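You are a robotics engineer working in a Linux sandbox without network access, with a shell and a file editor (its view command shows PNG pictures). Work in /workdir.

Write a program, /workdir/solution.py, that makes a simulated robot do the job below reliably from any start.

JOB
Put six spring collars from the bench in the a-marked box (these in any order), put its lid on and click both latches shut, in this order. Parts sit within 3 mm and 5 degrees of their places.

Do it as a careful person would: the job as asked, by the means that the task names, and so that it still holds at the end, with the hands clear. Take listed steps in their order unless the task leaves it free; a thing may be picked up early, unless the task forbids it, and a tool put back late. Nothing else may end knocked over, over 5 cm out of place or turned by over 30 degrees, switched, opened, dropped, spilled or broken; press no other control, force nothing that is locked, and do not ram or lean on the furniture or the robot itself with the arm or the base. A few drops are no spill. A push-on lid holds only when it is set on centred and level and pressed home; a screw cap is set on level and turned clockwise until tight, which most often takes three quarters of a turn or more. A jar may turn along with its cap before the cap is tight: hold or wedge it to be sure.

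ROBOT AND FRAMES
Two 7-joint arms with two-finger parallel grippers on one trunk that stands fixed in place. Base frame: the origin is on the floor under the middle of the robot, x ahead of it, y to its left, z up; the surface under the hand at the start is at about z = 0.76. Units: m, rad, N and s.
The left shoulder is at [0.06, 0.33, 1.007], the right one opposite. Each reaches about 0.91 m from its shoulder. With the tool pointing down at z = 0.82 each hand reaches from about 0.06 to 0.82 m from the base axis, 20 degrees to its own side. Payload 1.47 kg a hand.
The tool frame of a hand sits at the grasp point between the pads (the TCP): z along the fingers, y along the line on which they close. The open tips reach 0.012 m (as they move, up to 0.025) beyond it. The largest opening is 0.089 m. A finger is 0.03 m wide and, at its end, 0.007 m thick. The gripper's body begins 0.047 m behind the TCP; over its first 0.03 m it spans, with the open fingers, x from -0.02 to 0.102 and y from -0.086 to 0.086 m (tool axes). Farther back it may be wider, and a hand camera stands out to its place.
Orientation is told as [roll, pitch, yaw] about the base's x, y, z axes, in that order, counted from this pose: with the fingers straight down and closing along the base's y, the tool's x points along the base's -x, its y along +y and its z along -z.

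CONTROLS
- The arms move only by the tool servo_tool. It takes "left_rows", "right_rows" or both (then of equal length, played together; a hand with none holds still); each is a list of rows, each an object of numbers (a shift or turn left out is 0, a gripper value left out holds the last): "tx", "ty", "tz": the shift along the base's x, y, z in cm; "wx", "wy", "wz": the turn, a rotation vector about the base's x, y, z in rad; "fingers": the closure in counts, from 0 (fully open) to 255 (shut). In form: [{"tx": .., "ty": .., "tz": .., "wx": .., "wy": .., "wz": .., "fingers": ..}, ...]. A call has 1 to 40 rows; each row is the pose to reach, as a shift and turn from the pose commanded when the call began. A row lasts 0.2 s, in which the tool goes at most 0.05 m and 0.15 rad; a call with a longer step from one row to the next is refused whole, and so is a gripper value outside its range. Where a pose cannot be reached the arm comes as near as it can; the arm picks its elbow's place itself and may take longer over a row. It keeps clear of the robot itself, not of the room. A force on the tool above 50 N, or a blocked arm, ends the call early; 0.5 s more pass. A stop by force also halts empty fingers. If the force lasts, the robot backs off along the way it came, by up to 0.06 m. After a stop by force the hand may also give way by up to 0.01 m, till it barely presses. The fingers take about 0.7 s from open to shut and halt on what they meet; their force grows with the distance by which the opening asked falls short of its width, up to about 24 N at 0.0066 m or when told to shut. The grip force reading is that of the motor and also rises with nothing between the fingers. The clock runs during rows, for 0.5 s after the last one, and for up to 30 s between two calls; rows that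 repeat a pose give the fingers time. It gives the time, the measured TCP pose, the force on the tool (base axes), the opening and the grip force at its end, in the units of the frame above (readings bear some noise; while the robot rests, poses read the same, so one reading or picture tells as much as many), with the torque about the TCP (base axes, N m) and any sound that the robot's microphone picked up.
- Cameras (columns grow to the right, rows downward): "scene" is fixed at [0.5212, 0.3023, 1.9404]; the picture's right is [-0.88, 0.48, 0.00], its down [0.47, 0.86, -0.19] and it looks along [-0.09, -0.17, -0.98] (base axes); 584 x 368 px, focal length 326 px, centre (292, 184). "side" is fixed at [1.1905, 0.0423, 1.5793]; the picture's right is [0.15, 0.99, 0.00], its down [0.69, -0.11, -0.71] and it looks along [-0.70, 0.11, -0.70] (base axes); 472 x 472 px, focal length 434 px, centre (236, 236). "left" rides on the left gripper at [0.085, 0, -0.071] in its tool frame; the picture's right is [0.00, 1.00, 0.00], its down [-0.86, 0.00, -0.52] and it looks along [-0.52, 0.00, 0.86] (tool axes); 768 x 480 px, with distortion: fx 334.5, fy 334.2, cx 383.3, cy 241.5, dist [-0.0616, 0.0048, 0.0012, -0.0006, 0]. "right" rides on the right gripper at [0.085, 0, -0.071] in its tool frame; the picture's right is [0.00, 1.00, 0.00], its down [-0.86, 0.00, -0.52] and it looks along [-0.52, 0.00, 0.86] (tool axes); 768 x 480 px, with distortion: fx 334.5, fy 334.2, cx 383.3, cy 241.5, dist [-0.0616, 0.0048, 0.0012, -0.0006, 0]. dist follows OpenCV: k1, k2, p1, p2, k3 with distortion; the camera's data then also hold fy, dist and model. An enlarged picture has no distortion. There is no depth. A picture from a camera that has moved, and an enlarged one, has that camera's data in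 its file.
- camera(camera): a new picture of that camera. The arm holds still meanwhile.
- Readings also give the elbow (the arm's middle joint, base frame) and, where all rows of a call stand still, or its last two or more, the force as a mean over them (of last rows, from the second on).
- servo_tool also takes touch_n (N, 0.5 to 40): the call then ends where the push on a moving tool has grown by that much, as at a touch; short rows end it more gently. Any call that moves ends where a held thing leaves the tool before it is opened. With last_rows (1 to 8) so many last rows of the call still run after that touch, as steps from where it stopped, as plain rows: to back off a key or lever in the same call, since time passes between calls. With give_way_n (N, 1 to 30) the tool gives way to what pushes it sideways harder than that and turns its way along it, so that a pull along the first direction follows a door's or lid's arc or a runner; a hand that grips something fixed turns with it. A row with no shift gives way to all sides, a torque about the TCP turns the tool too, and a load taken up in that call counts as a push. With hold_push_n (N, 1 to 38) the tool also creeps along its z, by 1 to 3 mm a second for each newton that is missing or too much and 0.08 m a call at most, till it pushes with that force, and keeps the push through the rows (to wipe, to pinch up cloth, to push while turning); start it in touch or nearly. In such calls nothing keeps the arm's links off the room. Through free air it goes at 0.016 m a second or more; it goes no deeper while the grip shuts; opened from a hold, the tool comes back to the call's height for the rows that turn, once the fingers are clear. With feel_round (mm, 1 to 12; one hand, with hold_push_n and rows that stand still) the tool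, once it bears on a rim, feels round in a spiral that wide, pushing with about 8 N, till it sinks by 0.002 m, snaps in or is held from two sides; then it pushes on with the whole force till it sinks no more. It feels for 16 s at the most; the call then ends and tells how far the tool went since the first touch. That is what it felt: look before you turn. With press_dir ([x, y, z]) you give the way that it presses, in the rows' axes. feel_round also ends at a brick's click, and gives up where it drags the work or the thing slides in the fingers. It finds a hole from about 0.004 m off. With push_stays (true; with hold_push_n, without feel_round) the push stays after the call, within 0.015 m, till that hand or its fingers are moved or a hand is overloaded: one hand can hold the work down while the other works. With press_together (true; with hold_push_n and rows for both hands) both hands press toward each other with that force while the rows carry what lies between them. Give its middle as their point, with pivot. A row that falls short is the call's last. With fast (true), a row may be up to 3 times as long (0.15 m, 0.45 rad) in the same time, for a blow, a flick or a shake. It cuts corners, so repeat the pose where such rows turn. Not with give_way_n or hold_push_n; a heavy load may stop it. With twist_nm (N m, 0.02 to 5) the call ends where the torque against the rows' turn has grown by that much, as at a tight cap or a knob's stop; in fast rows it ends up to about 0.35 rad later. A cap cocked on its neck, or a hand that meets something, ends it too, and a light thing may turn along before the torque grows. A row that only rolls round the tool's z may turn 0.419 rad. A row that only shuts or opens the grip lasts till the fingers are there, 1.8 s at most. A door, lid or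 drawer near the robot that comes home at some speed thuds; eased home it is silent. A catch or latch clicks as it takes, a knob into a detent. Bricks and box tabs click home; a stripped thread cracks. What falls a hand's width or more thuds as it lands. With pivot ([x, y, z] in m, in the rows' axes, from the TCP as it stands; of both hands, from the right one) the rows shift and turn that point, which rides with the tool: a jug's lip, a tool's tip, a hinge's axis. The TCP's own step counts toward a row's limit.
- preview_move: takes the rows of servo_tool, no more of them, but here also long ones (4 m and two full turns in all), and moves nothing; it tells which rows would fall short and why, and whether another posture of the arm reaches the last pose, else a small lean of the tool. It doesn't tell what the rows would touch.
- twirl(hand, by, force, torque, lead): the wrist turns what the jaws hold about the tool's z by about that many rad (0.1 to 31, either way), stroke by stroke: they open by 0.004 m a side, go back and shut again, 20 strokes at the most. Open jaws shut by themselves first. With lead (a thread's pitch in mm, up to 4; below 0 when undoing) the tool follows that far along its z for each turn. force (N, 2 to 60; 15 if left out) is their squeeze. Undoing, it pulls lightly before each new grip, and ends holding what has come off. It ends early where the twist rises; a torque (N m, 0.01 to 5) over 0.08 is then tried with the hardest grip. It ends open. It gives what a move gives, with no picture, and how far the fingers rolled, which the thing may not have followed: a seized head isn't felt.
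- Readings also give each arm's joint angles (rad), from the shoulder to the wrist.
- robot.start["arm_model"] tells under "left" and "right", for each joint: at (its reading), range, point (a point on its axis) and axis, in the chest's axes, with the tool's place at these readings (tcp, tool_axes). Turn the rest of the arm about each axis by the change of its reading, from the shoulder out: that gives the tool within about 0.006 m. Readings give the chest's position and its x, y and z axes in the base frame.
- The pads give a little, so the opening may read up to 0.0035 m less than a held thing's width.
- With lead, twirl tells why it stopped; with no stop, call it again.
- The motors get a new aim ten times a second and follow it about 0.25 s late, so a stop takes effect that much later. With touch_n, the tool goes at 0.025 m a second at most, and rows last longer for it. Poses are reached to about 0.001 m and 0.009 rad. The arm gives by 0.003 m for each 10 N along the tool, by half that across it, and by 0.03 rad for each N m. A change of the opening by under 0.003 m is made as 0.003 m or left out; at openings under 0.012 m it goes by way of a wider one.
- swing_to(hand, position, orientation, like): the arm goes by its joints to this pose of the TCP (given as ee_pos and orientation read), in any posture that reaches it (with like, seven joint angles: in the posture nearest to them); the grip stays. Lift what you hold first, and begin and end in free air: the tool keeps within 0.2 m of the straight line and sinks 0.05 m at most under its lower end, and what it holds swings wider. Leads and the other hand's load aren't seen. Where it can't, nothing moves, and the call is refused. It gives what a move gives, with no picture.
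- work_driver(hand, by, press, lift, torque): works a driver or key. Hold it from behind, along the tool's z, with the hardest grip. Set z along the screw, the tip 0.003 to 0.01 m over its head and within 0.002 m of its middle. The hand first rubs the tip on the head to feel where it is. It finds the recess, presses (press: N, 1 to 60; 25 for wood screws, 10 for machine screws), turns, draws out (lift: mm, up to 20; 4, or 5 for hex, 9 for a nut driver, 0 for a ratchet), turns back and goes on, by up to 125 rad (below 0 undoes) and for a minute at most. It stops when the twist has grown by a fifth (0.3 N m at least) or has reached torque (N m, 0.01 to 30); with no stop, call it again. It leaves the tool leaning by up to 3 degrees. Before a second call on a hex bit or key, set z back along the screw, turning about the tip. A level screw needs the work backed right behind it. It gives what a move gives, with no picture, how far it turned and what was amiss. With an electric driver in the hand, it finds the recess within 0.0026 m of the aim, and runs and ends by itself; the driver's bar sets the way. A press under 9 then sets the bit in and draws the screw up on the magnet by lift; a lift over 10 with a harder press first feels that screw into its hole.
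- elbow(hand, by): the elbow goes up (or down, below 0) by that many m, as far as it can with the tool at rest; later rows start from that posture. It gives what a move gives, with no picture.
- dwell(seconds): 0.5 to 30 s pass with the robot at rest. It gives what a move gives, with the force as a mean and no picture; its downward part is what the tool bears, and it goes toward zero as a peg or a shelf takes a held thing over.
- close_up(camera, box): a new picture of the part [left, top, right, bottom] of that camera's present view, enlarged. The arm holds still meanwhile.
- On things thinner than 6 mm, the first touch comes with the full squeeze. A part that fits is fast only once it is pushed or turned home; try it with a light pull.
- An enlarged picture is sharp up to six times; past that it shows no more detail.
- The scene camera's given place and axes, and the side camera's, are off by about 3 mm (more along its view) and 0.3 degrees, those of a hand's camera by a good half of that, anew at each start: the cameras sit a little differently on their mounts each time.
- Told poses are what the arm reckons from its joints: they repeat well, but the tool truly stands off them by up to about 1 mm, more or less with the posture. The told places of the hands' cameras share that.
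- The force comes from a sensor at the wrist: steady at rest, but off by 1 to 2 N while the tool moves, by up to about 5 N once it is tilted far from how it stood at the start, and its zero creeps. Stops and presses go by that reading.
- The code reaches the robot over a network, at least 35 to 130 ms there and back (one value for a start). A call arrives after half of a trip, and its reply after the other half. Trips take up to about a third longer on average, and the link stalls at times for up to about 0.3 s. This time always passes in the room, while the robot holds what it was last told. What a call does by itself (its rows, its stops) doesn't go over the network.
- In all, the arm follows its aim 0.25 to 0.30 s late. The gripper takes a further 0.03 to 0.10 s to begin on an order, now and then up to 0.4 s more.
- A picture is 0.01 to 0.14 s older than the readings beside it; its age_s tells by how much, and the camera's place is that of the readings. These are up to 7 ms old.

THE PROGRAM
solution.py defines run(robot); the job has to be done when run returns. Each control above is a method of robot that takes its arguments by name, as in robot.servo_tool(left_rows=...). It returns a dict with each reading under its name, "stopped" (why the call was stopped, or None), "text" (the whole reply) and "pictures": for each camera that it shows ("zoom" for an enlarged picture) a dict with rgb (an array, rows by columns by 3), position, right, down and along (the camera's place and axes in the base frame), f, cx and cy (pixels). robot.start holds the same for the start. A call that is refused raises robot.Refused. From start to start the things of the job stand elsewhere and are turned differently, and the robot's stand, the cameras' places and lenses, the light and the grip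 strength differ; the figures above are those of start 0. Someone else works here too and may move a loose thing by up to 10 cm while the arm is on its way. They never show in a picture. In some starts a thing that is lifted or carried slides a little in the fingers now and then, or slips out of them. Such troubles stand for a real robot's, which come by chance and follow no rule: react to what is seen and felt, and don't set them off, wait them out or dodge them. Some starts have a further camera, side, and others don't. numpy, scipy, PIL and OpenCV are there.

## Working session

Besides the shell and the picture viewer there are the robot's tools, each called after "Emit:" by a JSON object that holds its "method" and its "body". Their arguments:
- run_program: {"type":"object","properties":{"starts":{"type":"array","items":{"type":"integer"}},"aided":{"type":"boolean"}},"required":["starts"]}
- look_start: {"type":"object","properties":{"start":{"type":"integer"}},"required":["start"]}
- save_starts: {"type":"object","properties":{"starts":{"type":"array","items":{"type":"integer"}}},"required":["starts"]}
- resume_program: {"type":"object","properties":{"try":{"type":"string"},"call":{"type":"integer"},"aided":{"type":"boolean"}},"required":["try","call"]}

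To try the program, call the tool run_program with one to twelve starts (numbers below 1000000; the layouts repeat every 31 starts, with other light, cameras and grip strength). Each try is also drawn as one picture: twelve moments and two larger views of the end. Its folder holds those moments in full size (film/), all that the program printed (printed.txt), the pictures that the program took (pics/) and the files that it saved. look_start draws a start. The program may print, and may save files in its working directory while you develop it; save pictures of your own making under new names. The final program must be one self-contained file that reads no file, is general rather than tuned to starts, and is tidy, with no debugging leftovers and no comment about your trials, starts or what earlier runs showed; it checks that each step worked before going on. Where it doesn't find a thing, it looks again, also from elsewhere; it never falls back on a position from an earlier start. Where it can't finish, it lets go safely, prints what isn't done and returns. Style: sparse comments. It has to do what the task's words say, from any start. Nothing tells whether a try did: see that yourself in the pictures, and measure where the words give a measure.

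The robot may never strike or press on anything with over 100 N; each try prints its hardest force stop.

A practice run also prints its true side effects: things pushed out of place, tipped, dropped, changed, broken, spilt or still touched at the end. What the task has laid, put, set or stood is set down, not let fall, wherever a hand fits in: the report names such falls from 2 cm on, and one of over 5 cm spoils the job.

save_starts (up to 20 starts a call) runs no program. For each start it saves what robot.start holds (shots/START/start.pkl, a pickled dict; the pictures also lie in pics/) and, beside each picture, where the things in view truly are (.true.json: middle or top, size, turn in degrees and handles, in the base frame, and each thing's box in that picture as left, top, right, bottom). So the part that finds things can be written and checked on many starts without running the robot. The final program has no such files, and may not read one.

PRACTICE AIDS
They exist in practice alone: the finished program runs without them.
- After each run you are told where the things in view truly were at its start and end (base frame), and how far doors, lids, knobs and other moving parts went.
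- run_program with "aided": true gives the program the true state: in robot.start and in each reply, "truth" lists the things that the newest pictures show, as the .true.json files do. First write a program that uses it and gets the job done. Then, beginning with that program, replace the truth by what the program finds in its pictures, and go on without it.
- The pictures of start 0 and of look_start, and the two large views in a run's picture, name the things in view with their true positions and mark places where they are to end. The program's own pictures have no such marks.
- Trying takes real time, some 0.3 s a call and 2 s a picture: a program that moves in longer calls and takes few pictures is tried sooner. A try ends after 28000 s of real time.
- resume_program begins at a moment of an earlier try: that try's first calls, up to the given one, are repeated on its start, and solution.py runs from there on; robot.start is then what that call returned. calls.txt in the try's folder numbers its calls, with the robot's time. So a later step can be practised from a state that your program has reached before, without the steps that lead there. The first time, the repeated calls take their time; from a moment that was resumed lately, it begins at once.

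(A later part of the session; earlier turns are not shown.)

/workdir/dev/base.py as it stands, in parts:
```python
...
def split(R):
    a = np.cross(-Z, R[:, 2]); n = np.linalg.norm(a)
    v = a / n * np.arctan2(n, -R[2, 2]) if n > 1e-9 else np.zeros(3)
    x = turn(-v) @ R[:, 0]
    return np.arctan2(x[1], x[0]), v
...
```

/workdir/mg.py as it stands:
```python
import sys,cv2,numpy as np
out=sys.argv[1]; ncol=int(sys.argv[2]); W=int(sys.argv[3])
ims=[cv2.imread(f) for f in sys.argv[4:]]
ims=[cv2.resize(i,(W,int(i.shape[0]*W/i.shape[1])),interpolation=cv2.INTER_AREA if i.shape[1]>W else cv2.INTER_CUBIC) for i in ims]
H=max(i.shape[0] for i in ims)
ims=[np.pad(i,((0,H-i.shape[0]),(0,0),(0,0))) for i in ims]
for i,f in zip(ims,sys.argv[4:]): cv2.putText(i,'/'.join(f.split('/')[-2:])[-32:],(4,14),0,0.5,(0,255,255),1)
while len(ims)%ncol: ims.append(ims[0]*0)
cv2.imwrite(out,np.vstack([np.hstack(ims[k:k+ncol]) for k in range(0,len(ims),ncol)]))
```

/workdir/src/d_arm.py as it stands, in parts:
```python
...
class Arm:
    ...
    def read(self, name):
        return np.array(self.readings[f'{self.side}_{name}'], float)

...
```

Emit:
{"method": "run_program", "body": {"starts": [126,127,128,130,132,134,138,140,141,144,149,154]}}

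```text
start 126: the program ran to its end; ended at 444 s after 261 calls; force stops 0; side effects: none; picture: runs/042_start126/film.png
truly, at the start (base frame, m): spring collar middle [0.523, -0.066, 0.771], turned -5.0 degrees; A-marked box top [0.697, 0.3, 0.763], turned -74.0 degrees; spring collar middle [0.52, 0.041, 0.771], turned -3.0 degrees; spring collar middle [0.808, -0.006, 0.771], turned -102.0 degrees; spring collar middle [0.67, -0.05, 0.771], turned 0.0 degrees; spring collar middle [0.72, -0.2, 0.771], turned -7.0 degrees; spring collar middle [0.526, -0.19, 0.771], turned 13.0 degrees; A-marked box middle [0.697, 0.3, 0.848], turned -74.0 degrees; A-marked box lid middle [0.585, 0.609, 0.768], turned -2.0 degrees; collar grip middle [0.502, -0.079, 0.775], turned to -0.0 degrees (shut 0.0, open 40.0); collar grip middle [0.5, 0.028, 0.775], turned to -0.0 degrees (shut 0.0, open 40.0); collar grip middle [0.51, -0.208, 0.775], turned to -0.0 degrees (shut 0.0, open 40.0)
truly, at the end (base frame, m): spring collar middle [0.719, 0.263, 0.774], turned 108.0 degrees; spring collar middle [0.72, 0.266, 0.795], turned 109.0 degrees; spring collar middle [0.679, 0.333, 0.795], turned -70.0 degrees; spring collar middle [0.723, 0.263, 0.815], turned 109.0 degrees; spring collar middle [0.68, 0.329, 0.815], turned -74.0 degrees; A-marked box middle [0.697, 0.307, 0.848], turned -73.0 degrees; A-marked box lid middle [0.698, 0.307, 0.933], turned -73.0 degrees; grey latch tongue middle [0.658, 0.433, 0.943], turned to -0.0 degrees (shut 0.0, open 20.0); A-marked box front latch middle [0.656, 0.44, 0.933], turned to -0.0 degrees (shut 0.0, open 165.0)
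truly, parts that move: collar grip turns from 0 (shut) to 40 (open) degrees: -0 at the start, -0 to -0 on the way, -0 at the end; collar grip turns from 0 (shut) to 40 (open) degrees: -0 at the start, -0 to -0 on the way, -0 at the end; collar grip turns from 0 (shut) to 40 (open) degrees: -0 at the start, -0 to -0 on the way, -0 at the end; A-marked box front latch turns from 0 (shut) to 165 (open) degrees: 165 at the start, -0 to 165 on the way, -0 at the end; grey latch tongue turns from 0 (shut) to 20 (open) degrees: 0 at the start, 0 to 0 on the way, 0 at the end; A-marked box rear latch turns from 0 (shut) to 165 (open) degrees: 165 at the start, -0 to 165 on the way, -0 at the end; grey latch tongue turns from 0 (shut) to 20 (open) degrees: 0 at the start, 0 to 0 on the way, 0 at the end; grey strap end turns from 0 (shut) to 33 (open) degrees: -0 at the start, -0 to -0 on the way, -0 at the end
Done.

start 127: the program ran to its end; ended at 419 s after 248 calls; force stops 0; side effects: none; picture: runs/042_start127/film.png
truly, at the start (base frame, m): spring collar middle [0.423, -0.336, 0.771], turned 15.0 degrees; A-marked box top [0.508, 0.16, 0.763], turned 73.0 degrees; spring collar middle [0.554, -0.187, 0.771], turned 3.0 degrees; spring collar middle [0.388, -0.215, 0.771], turned -5.0 degrees; spring collar middle [0.7, -0.149, 0.771], turned -99.0 degrees; spring collar middle [0.403, -0.111, 0.771], turned -1.0 degrees; spring collar middle [0.651, -0.339, 0.771], turned -16.0 degrees; A-marked box middle [0.508, 0.16, 0.848], turned 73.0 degrees; A-marked box lid middle [0.536, 0.467, 0.768], turned -3.0 degrees; A-marked box front latch middle [0.466, 0.026, 0.911], turned to 165.0 degrees (shut 0.0, open 165.0); grey latch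 tongue middle [0.463, 0.017, 0.904], turned to 0.0 degrees (shut 0.0, open 20.0); A-marked box rear latch middle [0.549, 0.295, 0.911], turned to 165.0 degrees (shut 0.0, open 165.0); grey latch tongue middle [0.552, 0.304, 0.904], turned to 0.0 degrees (shut 0.0, open 20.0); collar grip middle [0.367, -0.227, 0.775], turned to -0.0 degrees (shut 0.0, open 40.0); collar grip middle [0.383, -0.125, 0.775], turned to -0.0 degrees (shut 0.0, open 40.0); collar grip middle [0.408, -0.355, 0.775], turned to -0.0 degrees (shut 0.0, open 40.0)
truly, at the end (base frame, m): spring collar middle [0.507, 0.11, 0.774], turned 74.0 degrees; spring collar middle [0.509, 0.11, 0.795], turned 73.0 degrees; spring collar middle [0.506, 0.114, 0.815], turned 75.0 degrees; spring collar middle [0.509, 0.204, 0.795], turned -106.0 degrees; spring collar middle [0.509, 0.203, 0.816], turned -108.0 degrees; A-marked box middle [0.508, 0.16, 0.848], turned 73.0 degrees; A-marked box lid middle [0.509, 0.16, 0.933], turned 73.0 degrees; red gym shorts middle [0.452, 0.716, 0.79], its own corners (two of the hem, then the upper outer ends) [[0.408, 0.603, 0.785], [0.381, 0.718, 0.761], [0.528, 0.752, 0.762], [0.428, 0.582, 0.767]], the middle of its top edge [0.575, 0.681, 0.776], 19% lying open; grey latch tongue middle [0.546, 0.286, 0.943], turned to -0.0 degrees (shut 0.0, open 20.0); A-marked box rear latch middle [0.548, 0.293, 0.933], turned to -0.0 degrees (shut 0.0, open 165.0)
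truly, parts that move: A-marked box front latch turns from 0 (shut) to 165 (open) degrees: 165 at the start, -0 to 165 on the way, -0 at the end; grey latch tongue turns from 0 (shut) to 20 (open) degrees: 0 at the start, 0 to 0 on the way, 0 at the end; A-marked box rear latch turns from 0 (shut) to 165 (open) degrees: 165 at the start, -0 to 165 on the way, -0 at the end; grey latch tongue turns from 0 (shut) to 20 (open) degrees: 0 at the start, 0 to 0 on the way, 0 at the end; collar grip turns from 0 (shut) to 40 (open) degrees: -0 at the start, -0 to -0 on the way, -0 at the end; collar grip turns from 0 (shut) to 40 (open) degrees: -0 at the start, -0 to -0 on the way, -0 at the end; collar grip turns from 0 (shut) to 40 (open) degrees: -0 at the start, -0 to 0.1 on the way, 0.1 at the end; grey strap end turns from 0 (shut) to 33 (open) degrees: -0 at the start, -0 to -0 on the way, -0 at the end
Done.

start 128: the program ran to its end; ended at 621 s after 455 calls; force stops 0; side effects: none; picture: runs/042_start128/film.png
truly, at the start (base frame, m): spring collar middle [0.689, -0.177, 0.771], turned -110.0 degrees; A-marked box top [0.543, 0.105, 0.763], turned -26.0 degrees; spring collar middle [0.65, -0.331, 0.771], turned 6.0 degrees; spring collar middle [0.393, -0.203, 0.771], turned -3.0 degrees; spring collar middle [0.41, -0.11, 0.771], turned 0.0 degrees; spring collar middle [0.539, -0.212, 0.771], turned -2.0 degrees; spring collar middle [0.47, -0.335, 0.771], turned -16.0 degrees; A-marked box middle [0.543, 0.105, 0.848], turned -26.0 degrees; A-marked box lid middle [0.549, 0.443, 0.768], turned 15.0 degrees; A-marked box front latch middle [0.417, 0.167, 0.911], turned to 165.0 degrees (shut 0.0, open 165.0); grey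 latch tongue middle [0.408, 0.171, 0.904], turned to 0.0 degrees (shut 0.0, open 20.0); A-marked box rear latch middle [0.669, 0.044, 0.911], turned to 165.0 degrees (shut 0.0, open 165.0); grey latch tongue middle [0.678, 0.039, 0.904], turned to 0.0 degrees (shut 0.0, open 20.0); collar grip middle [0.373, -0.216, 0.775], turned to -0.0 degrees (shut 0.0, open 40.0); collar grip middle [0.39, -0.124, 0.775], turned to -0.0 degrees (shut 0.0, open 40.0); collar grip middle [0.519, -0.225, 0.775], turned to -0.0 degrees (shut 0.0, open 40.0)
truly, at the end (base frame, m): spring collar middle [0.589, 0.101, 0.774], turned 152.0 degrees; A-marked box top [0.543, 0.105, 0.763], turned -26.0 degrees; spring collar middle [0.499, 0.112, 0.774], turned -34.0 degrees; spring collar middle [0.59, 0.103, 0.795], turned 150.0 degrees; spring collar middle [0.505, 0.117, 0.795], turned -24.0 degrees; spring collar middle [0.585, 0.099, 0.815], turned 153.0 degrees; spring collar middle [0.506, 0.116, 0.815], turned -27.0 degrees; A-marked box middle [0.543, 0.105, 0.848], turned -26.0 degrees; A-marked box lid middle [0.562, 0.242, 0.859], turned -16.0 degrees; red gym shorts middle [0.452, 0.716, 0.79], its own corners (two of the hem, then the upper outer ends) [[0.408, 0.604, 0.785], [0.381, 0.718, 0.761], [0.528, 0.752, 0.762], [0.428, 0.582, 0.767]], the middle of its top edge [0.575, 0.682, 0.776], 19% lying open
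truly, parts that move: A-marked box front latch turns from 0 (shut) to 165 (open) degrees: 165 at the start, 165 to 165 on the way, 165 at the end; grey latch tongue turns from 0 (shut) to 20 (open) degrees: 0 at the start, 0 to 0 on the way, 0 at the end; A-marked box rear latch turns from 0 (shut) to 165 (open) degrees: 165 at the start, 165 to 165 on the way, 165 at the end; grey latch tongue turns from 0 (shut) to 20 (open) degrees: 0 at the start, 0 to 0 on the way, 0 at the end; collar grip turns from 0 (shut) to 40 (open) degrees: -0 at the start, -0 to -0 on the way, -0 at the end; collar grip turns from 0 (shut) to 40 (open) degrees: -0 at the start, -0 to -0 on the way, -0 at the end; collar grip turns from 0 (shut) to 40 (open) degrees: -0 at the start, -0 to -0 on the way, -0 at the end; collar grip turns from 0 (shut) to 40 (open) degrees: -0 at the start, -0 to -0 on the way, -0 at the end
the lid slipped from the fingers; trying again
the lid slipped from the fingers; trying again
the lid was not found; trying again
the lid was not found; trying again
the lid was not found; trying again
the lid was not found; trying again
the lid was not found; trying again
the lid was not found; trying again
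the lid was not found; trying again
the lid was not found; trying again
Not done: the lid is not on; 2 of the latches did not click shut.

start 130: the program ran to its end; ended at 436 s after 254 calls; force stops 0; side effects: none; picture: runs/042_start130/film.png
truly, at the start (base frame, m): spring collar middle [0.759, -0.076, 0.771], turned -94.0 degrees; A-marked box top [0.612, 0.207, 0.763], turned 77.0 degrees; spring collar middle [0.447, -0.008, 0.771], turned 0.0 degrees; spring collar middle [0.621, -0.057, 0.771], turned -2.0 degrees; spring collar middle [0.528, -0.241, 0.771], turned 15.0 degrees; spring collar middle [0.441, -0.106, 0.771], turned -1.0 degrees; spring collar middle [0.689, -0.216, 0.771], turned 2.0 degrees; A-marked box middle [0.612, 0.207, 0.848], turned 77.0 degrees; A-marked box lid middle [0.615, 0.545, 0.768], turned -3.0 degrees; A-marked box front latch middle [0.58, 0.07, 0.911], turned to 165.0 degrees (shut 0.0, open 165.0); grey latch tongue middle [0.578, 0.061, 0.904], turned to 0.0 degrees (shut 0.0, open 20.0); collar grip middle [0.421, -0.119, 0.775], turned to -0.0 degrees (shut 0.0, open 40.0); collar grip middle [0.428, -0.022, 0.775], turned to -0.0 degrees (shut 0.0, open 40.0); A-marked box rear latch middle [0.644, 0.344, 0.911], turned to 165.0 degrees (shut 0.0, open 165.0); grey latch tongue middle [0.646, 0.354, 0.904], turned to 0.0 degrees (shut 0.0, open 20.0); collar grip middle [0.513, -0.26, 0.775], turned to -0.0 degrees (shut 0.0, open 40.0)
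truly, at the end (base frame, m): spring collar middle [0.613, 0.245, 0.774], turned -103.0 degrees; spring collar middle [0.614, 0.25, 0.795], turned -103.0 degrees; spring collar middle [0.616, 0.249, 0.815], turned -100.0 degrees; A-marked box middle [0.612, 0.207, 0.848], turned 77.0 degrees; A-marked box lid middle [0.613, 0.207, 0.933], turned 77.0 degrees
truly, parts that move: A-marked box front latch turns from 0 (shut) to 165 (open) degrees: 165 at the start, -0 to 165 on the way, -0 at the end; grey latch tongue turns from 0 (shut) to 20 (open) degrees: 0 at the start, 0 to 0 on the way, 0 at the end; collar grip turns from 0 (shut) to 40 (open) degrees: -0 at the start, -0 to -0 on the way, -0 at the end; collar grip turns from 0 (shut) to 40 (open) degrees: -0 at the start, -0 to -0 on the way, -0 at the end; A-marked box rear latch turns from 0 (shut) to 165 (open) degrees: 165 at the start, -0 to 165 on the way, -0 at the end; grey latch tongue turns from 0 (shut) to 20 (open) degrees: 0 at the start, 0 to 0 on the way, 0 at the end; collar grip turns from 0 (shut) to 40 (open) degrees: -0 at the start, -0 to -0 on the way, -0 at the end; collar grip turns from 0 (shut) to 40 (open) degrees: -0 at the start, -0 to -0 on the way, -0 at the end
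Done.

start 132: the program ran to its end; ended at 412 s after 240 calls; force stops 0; side effects: none; picture: runs/042_start132/film.png
truly, at the start (base frame, m): spring collar middle [0.394, -0.006, 0.771], turned 8.0 degrees; A-marked box top [0.518, 0.28, 0.763], turned 89.0 degrees; spring collar middle [0.481, -0.245, 0.771], turned -12.0 degrees; spring collar middle [0.41, -0.114, 0.771], turned 0.0 degrees; spring collar middle [0.565, -0.041, 0.771], turned -3.0 degrees; spring collar middle [0.702, -0.054, 0.771], turned -99.0 degrees; spring collar middle [0.65, -0.248, 0.771], turned -24.0 degrees; A-marked box middle [0.518, 0.28, 0.848], turned 89.0 degrees; A-marked box lid middle [0.474, 0.563, 0.768], turned 6.0 degrees; A-marked box front latch middle [0.515, 0.139, 0.911], turned to 165.0 degrees (shut 0.0, open 165.0); grey latch tongue middle [0.515, 0.129, 0.904], turned to 0.0 degrees (shut 0.0, open 20.0); A-marked box rear latch middle [0.52, 0.42, 0.911], turned to 165.0 degrees (shut 0.0, open 165.0); grey latch tongue middle [0.521, 0.43, 0.904], turned to 0.0 degrees (shut 0.0, open 20.0); collar grip middle [0.39, -0.128, 0.775], turned to -0.0 degrees (shut 0.0, open 40.0); collar grip middle [0.377, -0.023, 0.775], turned to -0.0 degrees (shut 0.0, open 40.0); collar grip middle [0.459, -0.255, 0.775], turned to -0.0 degrees (shut 0.0, open 40.0)
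truly, at the end (base frame, m): spring collar middle [0.529, 0.245, 0.815], turned 89.0 degrees; A-marked box middle [0.518, 0.279, 0.848], turned 89.0 degrees; A-marked box lid middle [0.519, 0.279, 0.933], turned 89.0 degrees; grey latch tongue middle [0.52, 0.41, 0.943], turned to -0.0 degrees (shut 0.0, open 20.0); A-marked box rear latch middle [0.52, 0.418, 0.933], turned to -0.0 degrees (shut 0.0, open 165.0); grey strap end middle [0.52, 0.319, 0.937], turned to 0.0 degrees (shut 0.0, open 33.0); A-marked box lid handle middle [0.519, 0.279, 0.937], slid to -0.0 (shut 0.0, open 0.022); grey strap end middle [0.518, 0.238, 0.937], turned to 0.0 degrees (shut 0.0, open 33.0); collar grip middle [0.499, 0.339, 0.819], turned to -0.0 degrees (shut 0.0, open 40.0)
truly, parts that move: A-marked box front latch turns from 0 (shut) to 165 (open) degrees: 165 at the start, -0 to 165 on the way, -0 at the end; grey latch tongue turns from 0 (shut) to 20 (open) degrees: 0 at the start, 0 to 0 on the way, 0 at the end; A-marked box rear latch turns from 0 (shut) to 165 (open) degrees: 165 at the start, -0 to 165 on the way, -0 at the end; grey latch tongue turns from 0 (shut) to 20 (open) degrees: 0 at the start, 0 to 0 on the way, 0 at the end; collar grip turns from 0 (shut) to 40 (open) degrees: -0 at the start, -0 to -0 on the way, -0 at the end; collar grip turns from 0 (shut) to 40 (open) degrees: -0 at the start, -0 to -0 on the way, -0 at the end; collar grip turns from 0 (shut) to 40 (open) degrees: -0 at the start, -0 to -0 on the way, -0 at the end; collar grip turns from 0 (shut) to 40 (open) degrees: -0 at the start, -0 to -0 on the way, -0 at the end
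Done.

start 134: the program ran to its end; ended at 375 s after 216 calls; force stops 0; side effects: none; picture: runs/042_start134/film.png
truly, at the start (base frame, m): spring collar middle [0.701, -0.185, 0.771], turned -97.0 degrees; A-marked box top [0.49, 0.124, 0.763], turned -97.0 degrees; spring collar middle [0.41, -0.11, 0.771], turned 0.0 degrees; spring collar middle [0.4, -0.213, 0.771], turned -4.0 degrees; spring collar middle [0.567, -0.16, 0.771], turned 1.0 degrees; spring collar middle [0.413, -0.347, 0.771], turned -8.0 degrees; spring collar middle [0.697, -0.313, 0.771], turned 1.0 degrees; A-marked box middle [0.49, 0.124, 0.848], turned -97.0 degrees; A-marked box lid middle [0.589, 0.416, 0.768], turned 177.0 degrees; A-marked box rear latch middle [0.473, -0.015, 0.911], turned to 165.0 degrees (shut 0.0, open 165.0); A-marked box front latch middle [0.506, 0.264, 0.911], turned to 165.0 degrees (shut 0.0, open 165.0); grey latch tongue middle [0.472, -0.025, 0.904], turned to 0.0 degrees (shut 0.0, open 20.0); grey latch tongue middle [0.508, 0.274, 0.904], turned to 0.0 degrees (shut 0.0, open 20.0); collar grip middle [0.39, -0.124, 0.775], turned to -0.0 degrees (shut 0.0, open 40.0); collar grip middle [0.38, -0.226, 0.775], turned to -0.0 degrees (shut 0.0, open 40.0); collar grip middle [0.392, -0.358, 0.775], turned to -0.0 degrees (shut 0.0, open 40.0)
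truly, at the end (base frame, m): A-marked box top [0.49, 0.123, 0.763], turned -97.0 degrees; spring collar middle [0.486, 0.159, 0.774], turned -101.0 degrees; spring collar middle [0.493, 0.078, 0.795], turned 86.0 degrees; spring collar middle [0.484, 0.166, 0.795], turned -98.0 degrees; spring collar middle [0.498, 0.08, 0.815], turned 83.0 degrees; spring collar middle [0.482, 0.158, 0.815], turned -99.0 degrees; A-marked box middle [0.49, 0.123, 0.848], turned -97.0 degrees; A-marked box lid middle [0.491, 0.123, 0.933], turned -97.0 degrees; red gym shorts middle [0.452, 0.716, 0.79], its own corners (two of the hem, then the upper outer ends) [[0.408, 0.603, 0.785], [0.381, 0.718, 0.761], [0.528, 0.752, 0.762], [0.428, 0.582, 0.767]], the middle of its top edge [0.575, 0.681, 0.776], 19% lying open; A-marked box front latch middle [0.507, 0.261, 0.933], turned to -0.0 degrees (shut 0.0, open 165.0); grey latch tongue middle [0.506, 0.253, 0.943], turned to -0.0 degrees (shut 0.0, open 20.0)
truly, parts that move: A-marked box rear latch turns from 0 (shut) to 165 (open) degrees: 165 at the start, -0 to 165 on the way, -0 at the end; A-marked box front latch turns from 0 (shut) to 165 (open) degrees: 165 at the start, -0 to 165 on the way, -0 at the end; grey latch tongue turns from 0 (shut) to 20 (open) degrees: 0 at the start, 0 to 0 on the way, 0 at the end; grey latch tongue turns from 0 (shut) to 20 (open) degrees: 0 at the start, 0 to 0 on the way, 0 at the end; collar grip turns from 0 (shut) to 40 (open) degrees: -0 at the start, -0 to -0 on the way, -0 at the end; collar grip turns from 0 (shut) to 40 (open) degrees: -0 at the start, -0 to -0 on the way, -0 at the end; collar grip turns from 0 (shut) to 40 (open) degrees: -0 at the start, -0 to -0 on the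 way, -0 at the end; collar grip turns from 0 (shut) to 40 (open) degrees: -0 at the start, -0 to -0 on the way, -0 at the end
Done.

start 138: the program ran to its end; ended at 422 s after 241 calls; force stops 0; side effects: none; picture: runs/042_start138/film.png
truly, at the start (base frame, m): spring collar middle [0.618, -0.085, 0.771], turned 5.0 degrees; spring collar middle [0.751, -0.025, 0.771], turned -97.0 degrees; spring collar middle [0.718, -0.238, 0.771], turned -14.0 degrees; spring collar middle [0.496, -0.23, 0.771], turned 7.0 degrees; spring collar middle [0.45, -0.005, 0.771], turned 2.0 degrees; spring collar middle [0.441, -0.099, 0.771], turned -4.0 degrees; A-marked box middle [0.576, 0.231, 0.848], turned -99.0 degrees; A-marked box lid middle [0.625, 0.555, 0.768], turned 6.0 degrees; A-marked box rear latch middle [0.554, 0.092, 0.911], turned to 165.0 degrees (shut 0.0, open 165.0); grey latch tongue middle [0.552, 0.082, 0.904], turned to 0.0 degrees (shut 0.0, open 20.0); collar grip middle [0.421, -0.111, 0.775], turned to -0.0 degrees (shut 0.0, open 40.0); A-marked box front latch middle [0.599, 0.37, 0.911], turned to 165.0 degrees (shut 0.0, open 165.0); collar grip middle [0.431, -0.02, 0.775], turned to -0.0 degrees (shut 0.0, open 40.0); grey latch tongue middle [0.6, 0.379, 0.904], turned to 0.0 degrees (shut 0.0, open 20.0); collar grip middle [0.478, -0.246, 0.775], turned to -0.0 degrees (shut 0.0, open 40.0); collar grip middle [0.599, -0.1, 0.775], turned to -0.0 degrees (shut 0.0, open 40.0)
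truly, at the end (base frame, m): spring collar middle [0.573, 0.274, 0.774], turned -97.0 degrees; spring collar middle [0.572, 0.275, 0.795], turned -91.0 degrees; spring collar middle [0.575, 0.189, 0.815], turned 83.0 degrees; spring collar middle [0.573, 0.276, 0.815], turned -96.0 degrees; A-marked box middle [0.576, 0.23, 0.848], turned -99.0 degrees; A-marked box lid middle [0.578, 0.23, 0.933], turned 81.0 degrees; grey latch tongue middle [0.597, 0.36, 0.943], turned to -0.0 degrees (shut 0.0, open 20.0); A-marked box front latch middle [0.598, 0.367, 0.933], turned to -0.0 degrees (shut 0.0, open 165.0)
truly, parts that move: A-marked box rear latch turns from 0 (shut) to 165 (open) degrees: 165 at the start, -0 to 165 on the way, -0 at the end; grey latch tongue turns from 0 (shut) to 20 (open) degrees: 0 at the start, 0 to 0 on the way, 0 at the end; collar grip turns from 0 (shut) to 40 (open) degrees: -0 at the start, -0 to -0 on the way, -0 at the end; A-marked box front latch turns from 0 (shut) to 165 (open) degrees: 165 at the start, -0 to 165 on the way, -0 at the end; collar grip turns from 0 (shut) to 40 (open) degrees: -0 at the start, -0 to -0 on the way, -0 at the end; grey latch tongue turns from 0 (shut) to 20 (open) degrees: 0 at the start, 0 to 0 on the way, 0 at the end; collar grip turns from 0 (shut) to 40 (open) degrees: -0 at the start, -0 to -0 on the way, -0 at the end; collar grip turns from 0 (shut) to 40 (open) degrees: -0 at the start, -0 to -0 on the way, -0 at the end
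Done.

start 140: the program ran to its end; ended at 550 s after 327 calls; force stops 0; side effects: none; picture: runs/042_start140/film.png
truly, at the start (base frame, m): spring collar middle [0.722, -0.058, 0.771], turned -92.0 degrees; spring collar middle [0.688, -0.231, 0.771], turned 21.0 degrees; spring collar middle [0.569, -0.102, 0.771], turned -3.0 degrees; spring collar middle [0.429, -0.24, 0.771], turned -5.0 degrees; spring collar middle [0.411, -0.129, 0.771], turned -10.0 degrees; spring collar middle [0.378, -0.013, 0.771], turned -4.0 degrees; A-marked box middle [0.603, 0.25, 0.848], turned -174.0 degrees; A-marked box lid middle [0.56, 0.542, 0.768], turned -8.0 degrees; A-marked box rear latch middle [0.463, 0.236, 0.911], turned to 165.0 degrees (shut 0.0, open 165.0); grey latch tongue middle [0.453, 0.235, 0.904], turned to 0.0 degrees (shut 0.0, open 20.0); collar grip middle [0.389, -0.14, 0.775], turned to -0.0 degrees (shut 0.0, open 40.0); collar grip middle [0.408, -0.253, 0.775], turned to -0.0 degrees (shut 0.0, open 40.0); collar grip middle [0.357, -0.026, 0.775], turned to -0.0 degrees (shut 0.0, open 40.0); collar grip middle [0.549, -0.115, 0.775], turned to -0.0 degrees (shut 0.0, open 40.0)
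truly, at the end (base frame, m): spring collar middle [0.568, 0.238, 0.795], turned 8.0 degrees; spring collar middle [0.563, 0.236, 0.815], turned 9.0 degrees; spring collar middle [0.644, 0.272, 0.815], turned -169.0 degrees; A-marked box middle [0.605, 0.254, 0.848], turned -170.0 degrees; A-marked box lid middle [0.605, 0.254, 0.933], turned 10.0 degrees; grey latch tongue middle [0.475, 0.232, 0.943], turned to -0.0 degrees (shut 0.0, open 20.0); A-marked box rear latch middle [0.468, 0.231, 0.933], turned to -0.0 degrees (shut 0.0, open 165.0)
truly, parts that move: A-marked box rear latch turns from 0 (shut) to 165 (open) degrees: 165 at the start, -0 to 165 on the way, -0 at the end; grey latch tongue turns from 0 (shut) to 20 (open) degrees: 0 at the start, 0 to 0 on the way, -0 at the end; collar grip turns from 0 (shut) to 40 (open) degrees: -0 at the start, -0 to -0 on the way, -0 at the end; collar grip turns from 0 (shut) to 40 (open) degrees: -0 at the start, -0 to -0 on the way, -0 at the end; collar grip turns from 0 (shut) to 40 (open) degrees: -0 at the start, -0 to -0 on the way, -0 at the end; collar grip turns from 0 (shut) to 40 (open) degrees: -0 at the start, -0 to -0 on the way, -0 at the end; collar grip turns from 0 (shut) to 40 (open) degrees: -0 at the start, -0 to 0.4 on the way, -0 at the end; A-marked box front latch turns from 0 (shut) to 165 (open) degrees: 165 at the start, -0 to 165 on the way, -0 at the end
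the lid slipped from the fingers; trying again
Done.

start 141: the program ran to its end; ended at 425 s after 244 calls; force stops 0; side effects: none; picture: runs/042_start141/film.png
truly, at the start (base frame, m): spring collar middle [0.57, -0.2, 0.771], turned 0.0 degrees; A-marked box top [0.577, 0.131, 0.763], turned 32.0 degrees; spring collar middle [0.453, -0.329, 0.771], turned -20.0 degrees; spring collar middle [0.712, -0.118, 0.771], turned -89.0 degrees; spring collar middle [0.427, -0.214, 0.771], turned -2.0 degrees; spring collar middle [0.714, -0.333, 0.771], turned 5.0 degrees; spring collar middle [0.417, -0.109, 0.771], turned -7.0 degrees; A-marked box middle [0.577, 0.131, 0.848], turned 32.0 degrees; A-marked box lid middle [0.49, 0.417, 0.768], turned 4.0 degrees; A-marked box front latch middle [0.457, 0.057, 0.911], turned to 165.0 degrees (shut 0.0, open 165.0); grey latch tongue middle [0.449, 0.052, 0.904], turned to 0.0 degrees (shut 0.0, open 20.0); collar grip middle [0.396, -0.121, 0.775], turned to -0.0 degrees (shut 0.0, open 40.0); collar grip middle [0.408, -0.228, 0.775], turned to -0.0 degrees (shut 0.0, open 40.0); collar grip middle [0.43, -0.335, 0.775], turned to -0.0 degrees (shut 0.0, open 40.0); collar grip middle [0.55, -0.214, 0.775], turned to -0.0 degrees (shut 0.0, open 40.0); A-marked box rear latch middle [0.696, 0.205, 0.911], turned to 165.0 degrees (shut 0.0, open 165.0)
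truly, at the end (base frame, m): spring collar middle [0.546, 0.095, 0.774], turned 34.0 degrees; spring collar middle [0.546, 0.098, 0.795], turned 36.0 degrees; spring collar middle [0.545, 0.095, 0.815], turned 33.0 degrees; spring collar middle [0.611, 0.166, 0.795], turned -145.0 degrees; spring collar middle [0.609, 0.16, 0.815], turned -147.0 degrees; A-marked box middle [0.578, 0.13, 0.848], turned 32.0 degrees; A-marked box lid middle [0.578, 0.13, 0.933], turned 32.0 degrees; red gym shorts middle [0.452, 0.716, 0.79], its own corners (two of the hem, then the upper outer ends) [[0.408, 0.603, 0.785], [0.381, 0.718, 0.761], [0.528, 0.752, 0.762], [0.428, 0.582, 0.767]], the middle of its top edge [0.575, 0.681, 0.776], 19% lying open
truly, parts that move: A-marked box front latch turns from 0 (shut) to 165 (open) degrees: 165 at the start, -0 to 165 on the way, -0 at the end; grey latch tongue turns from 0 (shut) to 20 (open) degrees: 0 at the start, 0 to 1.1 on the way, -0 at the end; collar grip turns from 0 (shut) to 40 (open) degrees: -0 at the start, -0 to -0 on the way, -0 at the end; collar grip turns from 0 (shut) to 40 (open) degrees: -0 at the start, -0 to -0 on the way, -0 at the end; collar grip turns from 0 (shut) to 40 (open) degrees: -0 at the start, -0 to -0 on the way, -0 at the end; collar grip turns from 0 (shut) to 40 (open) degrees: -0 at the start, -0 to -0 on the way, -0 at the end; A-marked box rear latch turns from 0 (shut) to 165 (open) degrees: 165 at the start, -0 to 165 on the way, -0 at the end; grey latch tongue turns from 0 (shut) to 20 (open) degrees: 0 at the start, 0 to 0 on the way, 0 at the end
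Done.

start 144: the program ran to its end; ended at 463 s after 276 calls; force stops 0; side effects: none; picture: runs/042_start144/film.png
truly, at the start (base frame, m): spring collar middle [0.535, -0.271, 0.771], turned -4.0 degrees; A-marked box top [0.545, 0.168, 0.763], turned -122.0 degrees; spring collar middle [0.618, -0.167, 0.771], turned 2.0 degrees; spring collar middle [0.746, -0.09, 0.771], turned -89.0 degrees; spring collar middle [0.467, -0.16, 0.771], turned -2.0 degrees; spring collar middle [0.453, -0.061, 0.771], turned -2.0 degrees; spring collar middle [0.716, -0.303, 0.771], turned -19.0 degrees; A-marked box middle [0.545, 0.168, 0.848], turned -122.0 degrees; A-marked box lid middle [0.553, 0.512, 0.768], turned 2.0 degrees; A-marked box rear latch middle [0.471, 0.049, 0.911], turned to 165.0 degrees (shut 0.0, open 165.0); grey latch tongue middle [0.466, 0.04, 0.904], turned to 0.0 degrees (shut 0.0, open 20.0); A-marked box front latch middle [0.619, 0.288, 0.911], turned to 165.0 degrees (shut 0.0, open 165.0); grey latch tongue middle [0.624, 0.296, 0.904], turned to 0.0 degrees (shut 0.0, open 20.0); collar grip middle [0.447, -0.174, 0.775], turned to -0.0 degrees (shut 0.0, open 40.0); collar grip middle [0.433, -0.074, 0.775], turned to -0.0 degrees (shut 0.0, open 40.0); collar grip middle [0.515, -0.284, 0.775], turned to -0.0 degrees (shut 0.0, open 40.0)
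truly, at the end (base frame, m): spring collar middle [0.53, 0.128, 0.774], turned 65.0 degrees; A-marked box top [0.545, 0.168, 0.763], turned -122.0 degrees; spring collar middle [0.558, 0.209, 0.774], turned -119.0 degrees; spring collar middle [0.531, 0.13, 0.795], turned 60.0 degrees; spring collar middle [0.532, 0.125, 0.815], turned 60.0 degrees; spring collar middle [0.557, 0.208, 0.795], turned -122.0 degrees; spring collar middle [0.558, 0.205, 0.815], turned -119.0 degrees; A-marked box middle [0.545, 0.168, 0.848], turned -122.0 degrees; A-marked box lid middle [0.546, 0.168, 0.933], turned 58.0 degrees
truly, parts that move: A-marked box rear latch turns from 0 (shut) to 165 (open) degrees: 165 at the start, -0 to 165 on the way, -0 at the end; grey latch tongue turns from 0 (shut) to 20 (open) degrees: 0 at the start, 0 to 0 on the way, 0 at the end; A-marked box front latch turns from 0 (shut) to 165 (open) degrees: 165 at the start, -0 to 165 on the way, -0 at the end; grey latch tongue turns from 0 (shut) to 20 (open) degrees: 0 at the start, 0 to 0 on the way, 0 at the end; collar grip turns from 0 (shut) to 40 (open) degrees: -0 at the start, -0 to -0 on the way, -0 at the end; collar grip turns from 0 (shut) to 40 (open) degrees: -0 at the start, -0 to -0 on the way, -0 at the end; collar grip turns from 0 (shut) to 40 (open) degrees: -0 at the start, -0 to -0 on the way, -0 at the end; collar grip turns from 0 (shut) to 40 (open) degrees: -0 at the start, -0 to -0 on the way, -0 at the end
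the lid slipped from the fingers; trying again
Done.

start 149: the program ran to its end; ended at 491 s after 284 calls; force stops 0; side effects: none; picture: runs/042_start149/film.png
truly, at the start (base frame, m): spring collar middle [0.383, -0.011, 0.771], turned 6.0 degrees; A-marked box top [0.549, 0.27, 0.763], turned -174.0 degrees; spring collar middle [0.566, -0.064, 0.771], turned 1.0 degrees; spring collar middle [0.676, -0.219, 0.771], turned 2.0 degrees; spring collar middle [0.431, -0.252, 0.771], turned -17.0 degrees; spring collar middle [0.698, -0.068, 0.771], turned -95.0 degrees; spring collar middle [0.402, -0.139, 0.771], turned -1.0 degrees; A-marked box middle [0.549, 0.27, 0.848], turned -174.0 degrees; A-marked box lid middle [0.588, 0.56, 0.768], turned -180.0 degrees; A-marked box rear latch middle [0.409, 0.256, 0.911], turned to 165.0 degrees (shut 0.0, open 165.0); grey latch tongue middle [0.399, 0.255, 0.904], turned to 0.0 degrees (shut 0.0, open 20.0); A-marked box front latch middle [0.688, 0.284, 0.911], turned to 165.0 degrees (shut 0.0, open 165.0); grey latch tongue middle [0.698, 0.285, 0.904], turned to 0.0 degrees (shut 0.0, open 20.0); collar grip middle [0.383, -0.153, 0.775], turned to -0.0 degrees (shut 0.0, open 40.0); collar grip middle [0.365, -0.027, 0.775], turned to -0.0 degrees (shut 0.0, open 40.0); collar grip middle [0.409, -0.259, 0.775], turned to -0.0 degrees (shut 0.0, open 40.0)
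truly, at the end (base frame, m): spring collar middle [0.592, 0.293, 0.774], turned -170.0 degrees; spring collar middle [0.508, 0.262, 0.795], turned 8.0 degrees; spring collar middle [0.591, 0.289, 0.795], turned -170.0 degrees; spring collar middle [0.511, 0.262, 0.816], turned 8.0 degrees; spring collar middle [0.591, 0.291, 0.815], turned -171.0 degrees; A-marked box middle [0.551, 0.274, 0.848], turned -171.0 degrees; A-marked box lid middle [0.551, 0.273, 0.933], turned -171.0 degrees; grey latch tongue middle [0.421, 0.254, 0.943], turned to -0.0 degrees (shut 0.0, open 20.0); A-marked box rear latch middle [0.414, 0.252, 0.933], turned to -0.0 degrees (shut 0.0, open 165.0); grey strap end middle [0.511, 0.267, 0.937], turned to 0.0 degrees (shut 0.0, open 33.0); A-marked box lid handle middle [0.551, 0.273, 0.937], slid to -0.0 (shut 0.0, open 0.022)
truly, parts that move: A-marked box rear latch turns from 0 (shut) to 165 (open) degrees: 165 at the start, -0 to 165 on the way, -0 at the end; grey latch tongue turns from 0 (shut) to 20 (open) degrees: 0 at the start, 0 to 0 on the way, 0 at the end; A-marked box front latch turns from 0 (shut) to 165 (open) degrees: 165 at the start, -0 to 165 on the way, -0 at the end; grey latch tongue turns from 0 (shut) to 20 (open) degrees: 0 at the start, 0 to 0 on the way, 0 at the end; collar grip turns from 0 (shut) to 40 (open) degrees: -0 at the start, -0 to -0 on the way, -0 at the end; collar grip turns from 0 (shut) to 40 (open) degrees: -0 at the start, -0 to -0 on the way, -0 at the end; collar grip turns from 0 (shut) to 40 (open) degrees: -0 at the start, -0 to 0.1 on the way, 0.1 at the end; collar grip turns from 0 (shut) to 40 (open) degrees: -0 at the start, -0 to 0.1 on the way, -0 at the end
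Done.

start 154: the program ran to its end; ended at 464 s after 258 calls; force stops 0; side effects: none; picture: runs/042_start154/film.png
truly, at the start (base frame, m): spring collar middle [0.395, -0.334, 0.771], turned -21.0 degrees; A-marked box top [0.547, 0.057, 0.763], turned 179.0 degrees; spring collar middle [0.41, -0.204, 0.771], turned -12.0 degrees; spring collar middle [0.567, -0.186, 0.771], turned 2.0 degrees; spring collar middle [0.41, -0.11, 0.771], turned 0.0 degrees; spring collar middle [0.68, -0.333, 0.771], turned -13.0 degrees; spring collar middle [0.704, -0.139, 0.771], turned -80.0 degrees; A-marked box middle [0.547, 0.057, 0.848], turned 179.0 degrees; A-marked box lid middle [0.609, 0.408, 0.768], turned 0.0 degrees; A-marked box rear latch middle [0.406, 0.06, 0.911], turned to 165.0 degrees (shut 0.0, open 165.0); grey latch tongue middle [0.397, 0.061, 0.904], turned to 0.0 degrees (shut 0.0, open 20.0); collar grip middle [0.388, -0.214, 0.775], turned to -0.0 degrees (shut 0.0, open 40.0); collar grip middle [0.372, -0.341, 0.775], turned to -0.0 degrees (shut 0.0, open 40.0); collar grip middle [0.39, -0.124, 0.775], turned to -0.0 degrees (shut 0.0, open 40.0); collar grip middle [0.548, -0.201, 0.775], turned to -0.0 degrees (shut 0.0, open 40.0); A-marked box front latch middle [0.688, 0.055, 0.911], turned to 165.0 degrees (shut 0.0, open 165.0)
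truly, at the end (base frame, m): spring collar middle [0.507, 0.053, 0.774], turned 3.0 degrees; spring collar middle [0.504, 0.048, 0.795], turned 4.0 degrees; spring collar middle [0.59, 0.073, 0.795], turned -178.0 degrees; spring collar middle [0.509, 0.05, 0.815], turned 4.0 degrees; spring collar middle [0.589, 0.073, 0.816], turned -177.0 degrees; A-marked box middle [0.549, 0.061, 0.848], turned -178.0 degrees; A-marked box lid middle [0.549, 0.06, 0.933], turned 2.0 degrees; red gym shorts middle [0.452, 0.716, 0.79], its own corners (two of the hem, then the upper outer ends) [[0.408, 0.603, 0.785], [0.381, 0.718, 0.761], [0.528, 0.752, 0.762], [0.428, 0.582, 0.767]], the middle of its top edge [0.575, 0.681, 0.776], 19% lying open
truly, parts that move: A-marked box rear latch turns from 0 (shut) to 165 (open) degrees: 165 at the start, -0 to 165 on the way, -0 at the end; grey latch tongue turns from 0 (shut) to 20 (open) degrees: 0 at the start, 0 to 1.6 on the way, -0 at the end; collar grip turns from 0 (shut) to 40 (open) degrees: -0 at the start, -0 to -0 on the way, -0 at the end; collar grip turns from 0 (shut) to 40 (open) degrees: -0 at the start, -0 to -0 on the way, -0 at the end; collar grip turns from 0 (shut) to 40 (open) degrees: -0 at the start, -0 to -0 on the way, -0 at the end; collar grip turns from 0 (shut) to 40 (open) degrees: -0 at the start, -0 to -0 on the way, -0 at the end; A-marked box front latch turns from 0 (shut) to 165 (open) degrees: 165 at the start, -0 to 165 on the way, -0 at the end; grey latch tongue turns from 0 (shut) to 20 (open) degrees: 0 at the start, 0 to 0 on the way, 0 at the end
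no clear way for the left hand; trying again
Done.
```

View /workdir/runs/042_start128/film.png

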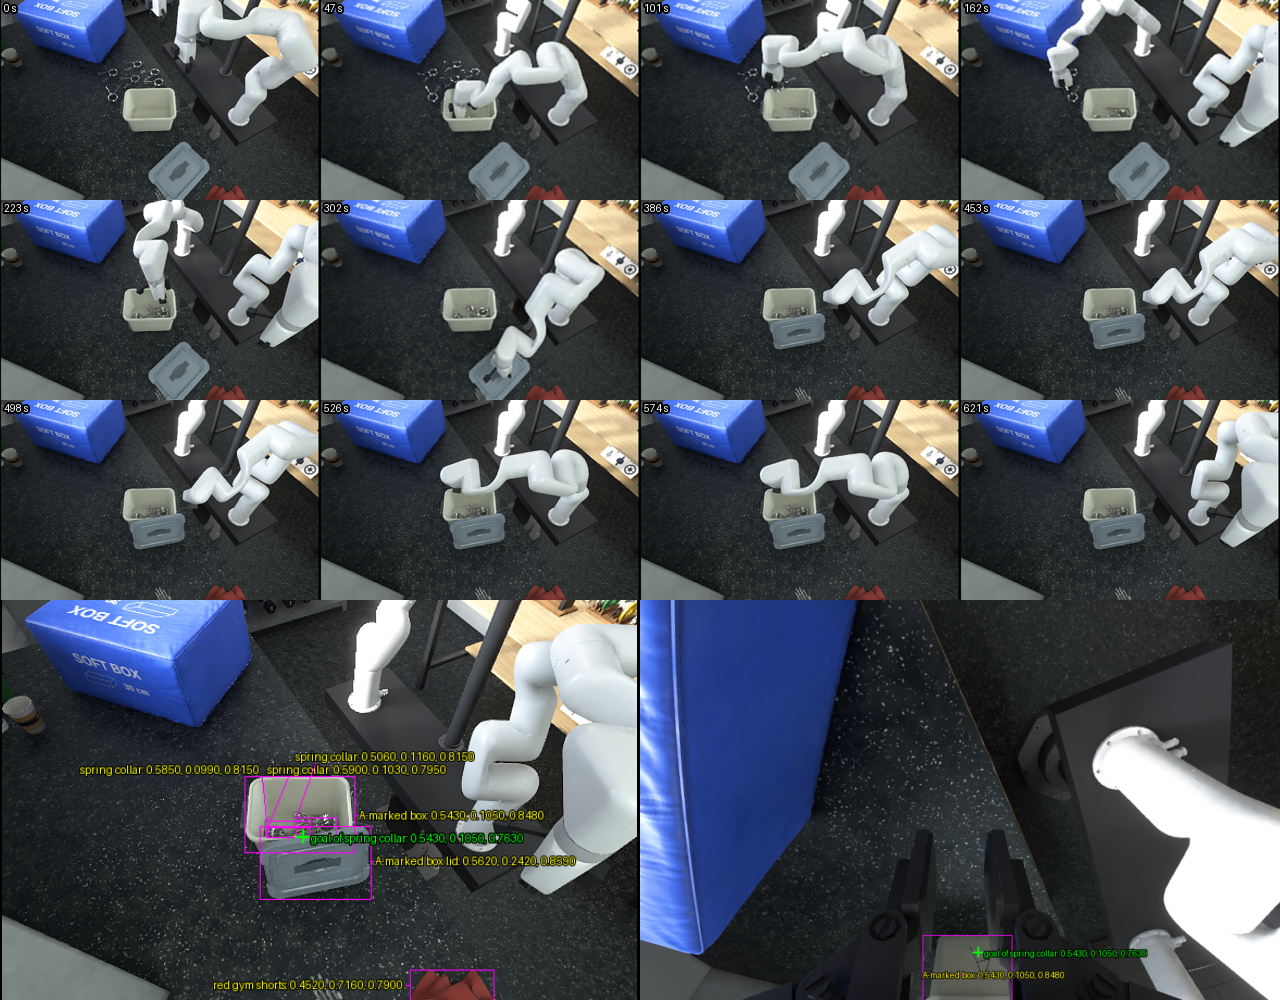

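```bash
cd /workdir && cp solution.py /tmp/solution_042.py; cp -r src /tmp/src_042; ls runs/042_start128 runs/042_start128/pics | head -90 | tr '\n' ' '; grep -n -i "left the tool\|held thing" runs/042_start1{28,40,44}/calls.txt | cut -c1-250; sed -n 140,146p runs/042_start128/calls.txt | cut -c1-200
```

```text
runs/042_start128: calls.txt film film.png pics printed.txt solution.py  runs/042_start128/pics: 000_left.json 000_left.png 000_right.json 000_right.png 000_scene.json 000_scene.png 000_side.json 000_side.png 006_left.json 006_left.png 012_left.json 012_left.png 017_left.json 017_left.png 023_left.json 023_left.png 028_left.json 028_left.png 040_left.json 040_left.png 046_left.json 046_left.png 050_left.json 050_left.png 060_left.json 060_left.png 066_left.json 066_left.png 071_left.json 071_left.png 086_right.json 086_right.png 091_right.json 091_right.png 095_right.json 095_right.png 105_right.json 105_right.png 110_right.json 110_right.png 115_right.json 115_right.png 126_right.json 126_right.png 131_right.json 131_right.png 135_right.json 135_right.png 142_scene.json 142_scene.png 143_side.json 143_side.png 148_left.json 148_left.png 153_left.json 153_left.png 157_left.json 157_left.png 162_left.json 162_left.png 175_scene.json 175_scene.png 176_side.json 176_side.png 179_left.json 179_left.png 183_left.json 183_left.png 187_left.json 187_left.png 191_left.json 191_left.png 204_scene.json 204_scene.png 205_side.json 205_side.png 208_left.json 208_left.png 211_left.json 211_left.png 212_scene.json 140 261.3 s servo_tool
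141 262.9 s servo_tool
142 264.2 s servo_tool
143 266.1 s servo_tool
144 268.0 s servo_tool
145 269.2 s servo_tool
146 271.1 s servo_tool
```

```bash
cd /workdir && cat > dev/t_sl2.py <<'E'
import re,glob,sys,numpy as np
for d in sorted(sum((glob.glob(p) for p in sys.argv[1:]),[])):
    L=open(d+'/log.txt').read().split('\n'); out=[]
    for i,l in enumerate(L[:-1]):
        if ('go<come_over_box' in l or 'go<relay' in l) and 'truth' in L[i+1]:
            p=eval(re.search(r'\[[^\]]*\]',l).group(0))
            c=[eval(m) for m in re.findall(r"\('C'[^)]*\)",L[i+1])]; c=[t for t in c if abs(t[3]-p[2])<0.06]
            if c: out.append('%.0f/%d'%(1000*(p[2]-c[0][3]),c[0][5]))
    print(d[5:],'SLIP' if any('slipped' in l for l in L) else '    ',' '.join(out))
E
python dev/t_sl2.py 'runs/03[789]_*' 'runs/041_*'; cat dev/t_slide.py | head -20
```

```text
037_start15      17/12 19/4 21/2 17/13 20/2 20/3 16/1 18/2 18/14 21/3 20/3
037_start16      22/2 19/6 21/2 21/3 20/6 16/3 18/3 22/2
037_start25      20/2 21/2 18/8 20/2 20/3 21/2 21/1 17/1 19/3 23/5 22/1
037_start30      
038_start10      22/2 21/3 21/4 15/8 20/0 20/5
038_start11 SLIP 21/1 21/2 23/6 15/4 19/3 19/3 22/2
038_start12      25/7 21/1 23/3 22/2 14/12 23/3 21/2
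038_start2      22/1 22/4 23/4 21/6 14/12 20/6 23/5 21/2 23/4 23/4
038_start30 SLIP 21/3 22/9 23/4 22/3 15/10 23/5 23/5 15/10 22/1
038_start4      18/14 25/5 20/1 19/3 21/1 18/4 22/1 21/1 22/2 20/3 20/3 21/3 16/7 20/3 16/6 21/2 18/6 21/1 21/1 8/21 21/1 7/22 20/2
038_start7      19/4 21/1 24/6 21/3 14/3 20/5 20/3 22/4
038_start9      20/4 22/3 21/4 21/3 18/5 19/4 21/2
039_start34      21/2 21/2 20/4 21/2 16/2 20/2 20/2 20/3
039_start37      20/1 21/3 19/4 13/7 19/3 21/2 21/1
039_start39      21/2 20/1 21/3 21/4 16/2 19/3 20/2
039_start4      16/16 20/4 22/2 18/4 20/1 21/3 7/23 22/2
039_start45 SLIP 20/3 20/3 25/5 21/2 23/8 21/6 21/2
039_start48      20/1 22/1 18/3 19/3 17/1 20/2 18/4 19/3 20/3
039_start49      19/4 20/4 21/1 20/3 21/2 16/3 21/3 21/2 23/2
039_start50      21/1 22/2 20/3 22/0 21/3 15/3 19/4 20/2 21/2
039_start51      22/3 27/7 23/2 13/6 19/6 19/4 25/7
039_start52      21/2 21/4 21/2 20/2 10/16 20/4 21/0 11/15 21/0
041_start0      21/3 20/1 20/4 21/3 19/3 21/4
041_start1      16/14 21/1 22/2 23/4 21/1 20/3 25/6 24/4
041_start13      20/1 20/3 22/2 17/2 21/3 18/2 15/10 20/4 19/3 22/2
041_start22      21/2 21/2 22/1 22/3 14/11 23/4 21/1
041_start23      19/4 21/2 20/3 17/2 18/3 20/4 20/6
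041_start24 SLIP 20/2 21/1 25/6 21/2 17/2 21/6 21/1 23/5
041_start26      20/2 21/3 22/3 22/3 13/12 20/3 20/4
041_start27      21/1 21/3 19/3 17/6 20/2 20/2
041_start28      21/1 21/3 19/3 18/4 15/3 22/1 20/1 22/6 21/2
041_start29      21/1 23/3 20/1 24/5 22/2 21/2
041_start5      20/3 20/2 18/2 19/3 21/1 20/1 20/2 18/4 20/3 21/3
041_start50      22/1 22/2 18/4 20/2 22/3 15/3 19/2 20/2 21/2
import sys, glob, pickle, numpy as np
from scipy.spatial.transform import Rotation
np.set_printoptions(precision=1, suppress=True)
for run in sys.argv[1:]:
    print(run); line=''
    for f in sorted(glob.glob(run+'/v*.pkl')):
        d=pickle.load(open(f,'rb'))
        if not any(w in d['who'] for w in ('held_collar','come_over_box')): continue
        st=d['state']; h=d['cam']
        if h not in ('left','right'): continue
        p=np.array(st[h+'_ee_pos']); R=Rotation.from_euler('xyz',st[h+'_orientation']).as_matrix()@np.diag([-1,1,-1])
        cs=[t for t in st['truth'] if t['name']=='spring collar' and t['centre'][2]>0.79 and np.linalg.norm(np.array(t['centre'])-p)<0.08]
        for t in cs[:1]:
            if 'held' in d['who']: print(line); line=''
            line+=' %s %s tilt %s |'%(f[-8:-4],1000*(np.array(t['centre'])-p)@R,t['tilt'])
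    print(line)
```

```bash
cd /workdir && ls runs/042_start128/pics/*.png | sed 's/.*\///' | tail -n +32 | head -40 | tr '\n' ' '; P=runs/042_start128/pics; python mg.py /tmp/a.png 3 520 $P/179_left.png $P/183_left.png $P/204_scene.png $P/205_side.png $P/208_left.png $P/211_left.png; sed -n 168,182p runs/042_start128/calls.txt | tr '\n' ';'; sed -n 195,212p runs/042_start128/calls.txt | tr '\n' ';'
```

```text
176_side.png 179_left.png 183_left.png 187_left.png 191_left.png 204_scene.png 205_side.png 208_left.png 211_left.png 212_scene.png 213_side.png 216_left.png 219_left.png 222_left.png 225_left.png 226_scene.png 227_side.png 230_left.png 231_scene.png 232_side.png 235_left.png 238_left.png 241_left.png 244_left.png 248_left.png 249_scene.png 250_side.png 253_left.png 254_scene.png 255_side.png 258_left.png 261_left.png 264_left.png 267_left.png 270_left.png 271_scene.png 272_side.png 275_left.png 276_scene.png 277_side.png 168 303.7 s servo_tool;169 304.7 s servo_tool;170 306.2 s servo_tool;171 307.8 s servo_tool;172 309.1 s servo_tool;173 313.4 s servo_tool;174 313.5 s camera;175 313.6 s camera;176 314.3 s preview_move;177 316.6 s servo_tool;178 316.7 s camera;179 319.7 s preview_move;180 322.9 s servo_tool;181 323.0 s camera;182 323.4 s camera;195 338.3 s camera;196 338.7 s camera;197 338.8 s camera;198 339.6 s preview_move;199 341.8 s servo_tool;200 341.9 s camera;201 342.2 s camera;202 342.3 s camera;203 343.1 s preview_move;204 345.8 s servo_tool;205 345.9 s camera;206 349.2 s preview_move;207 350.5 s servo_tool;208 350.6 s camera;209 351.0 s preview_move;210 353.6 s servo_tool;211 353.7 s camera;212 354.1 s preview_move;
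```

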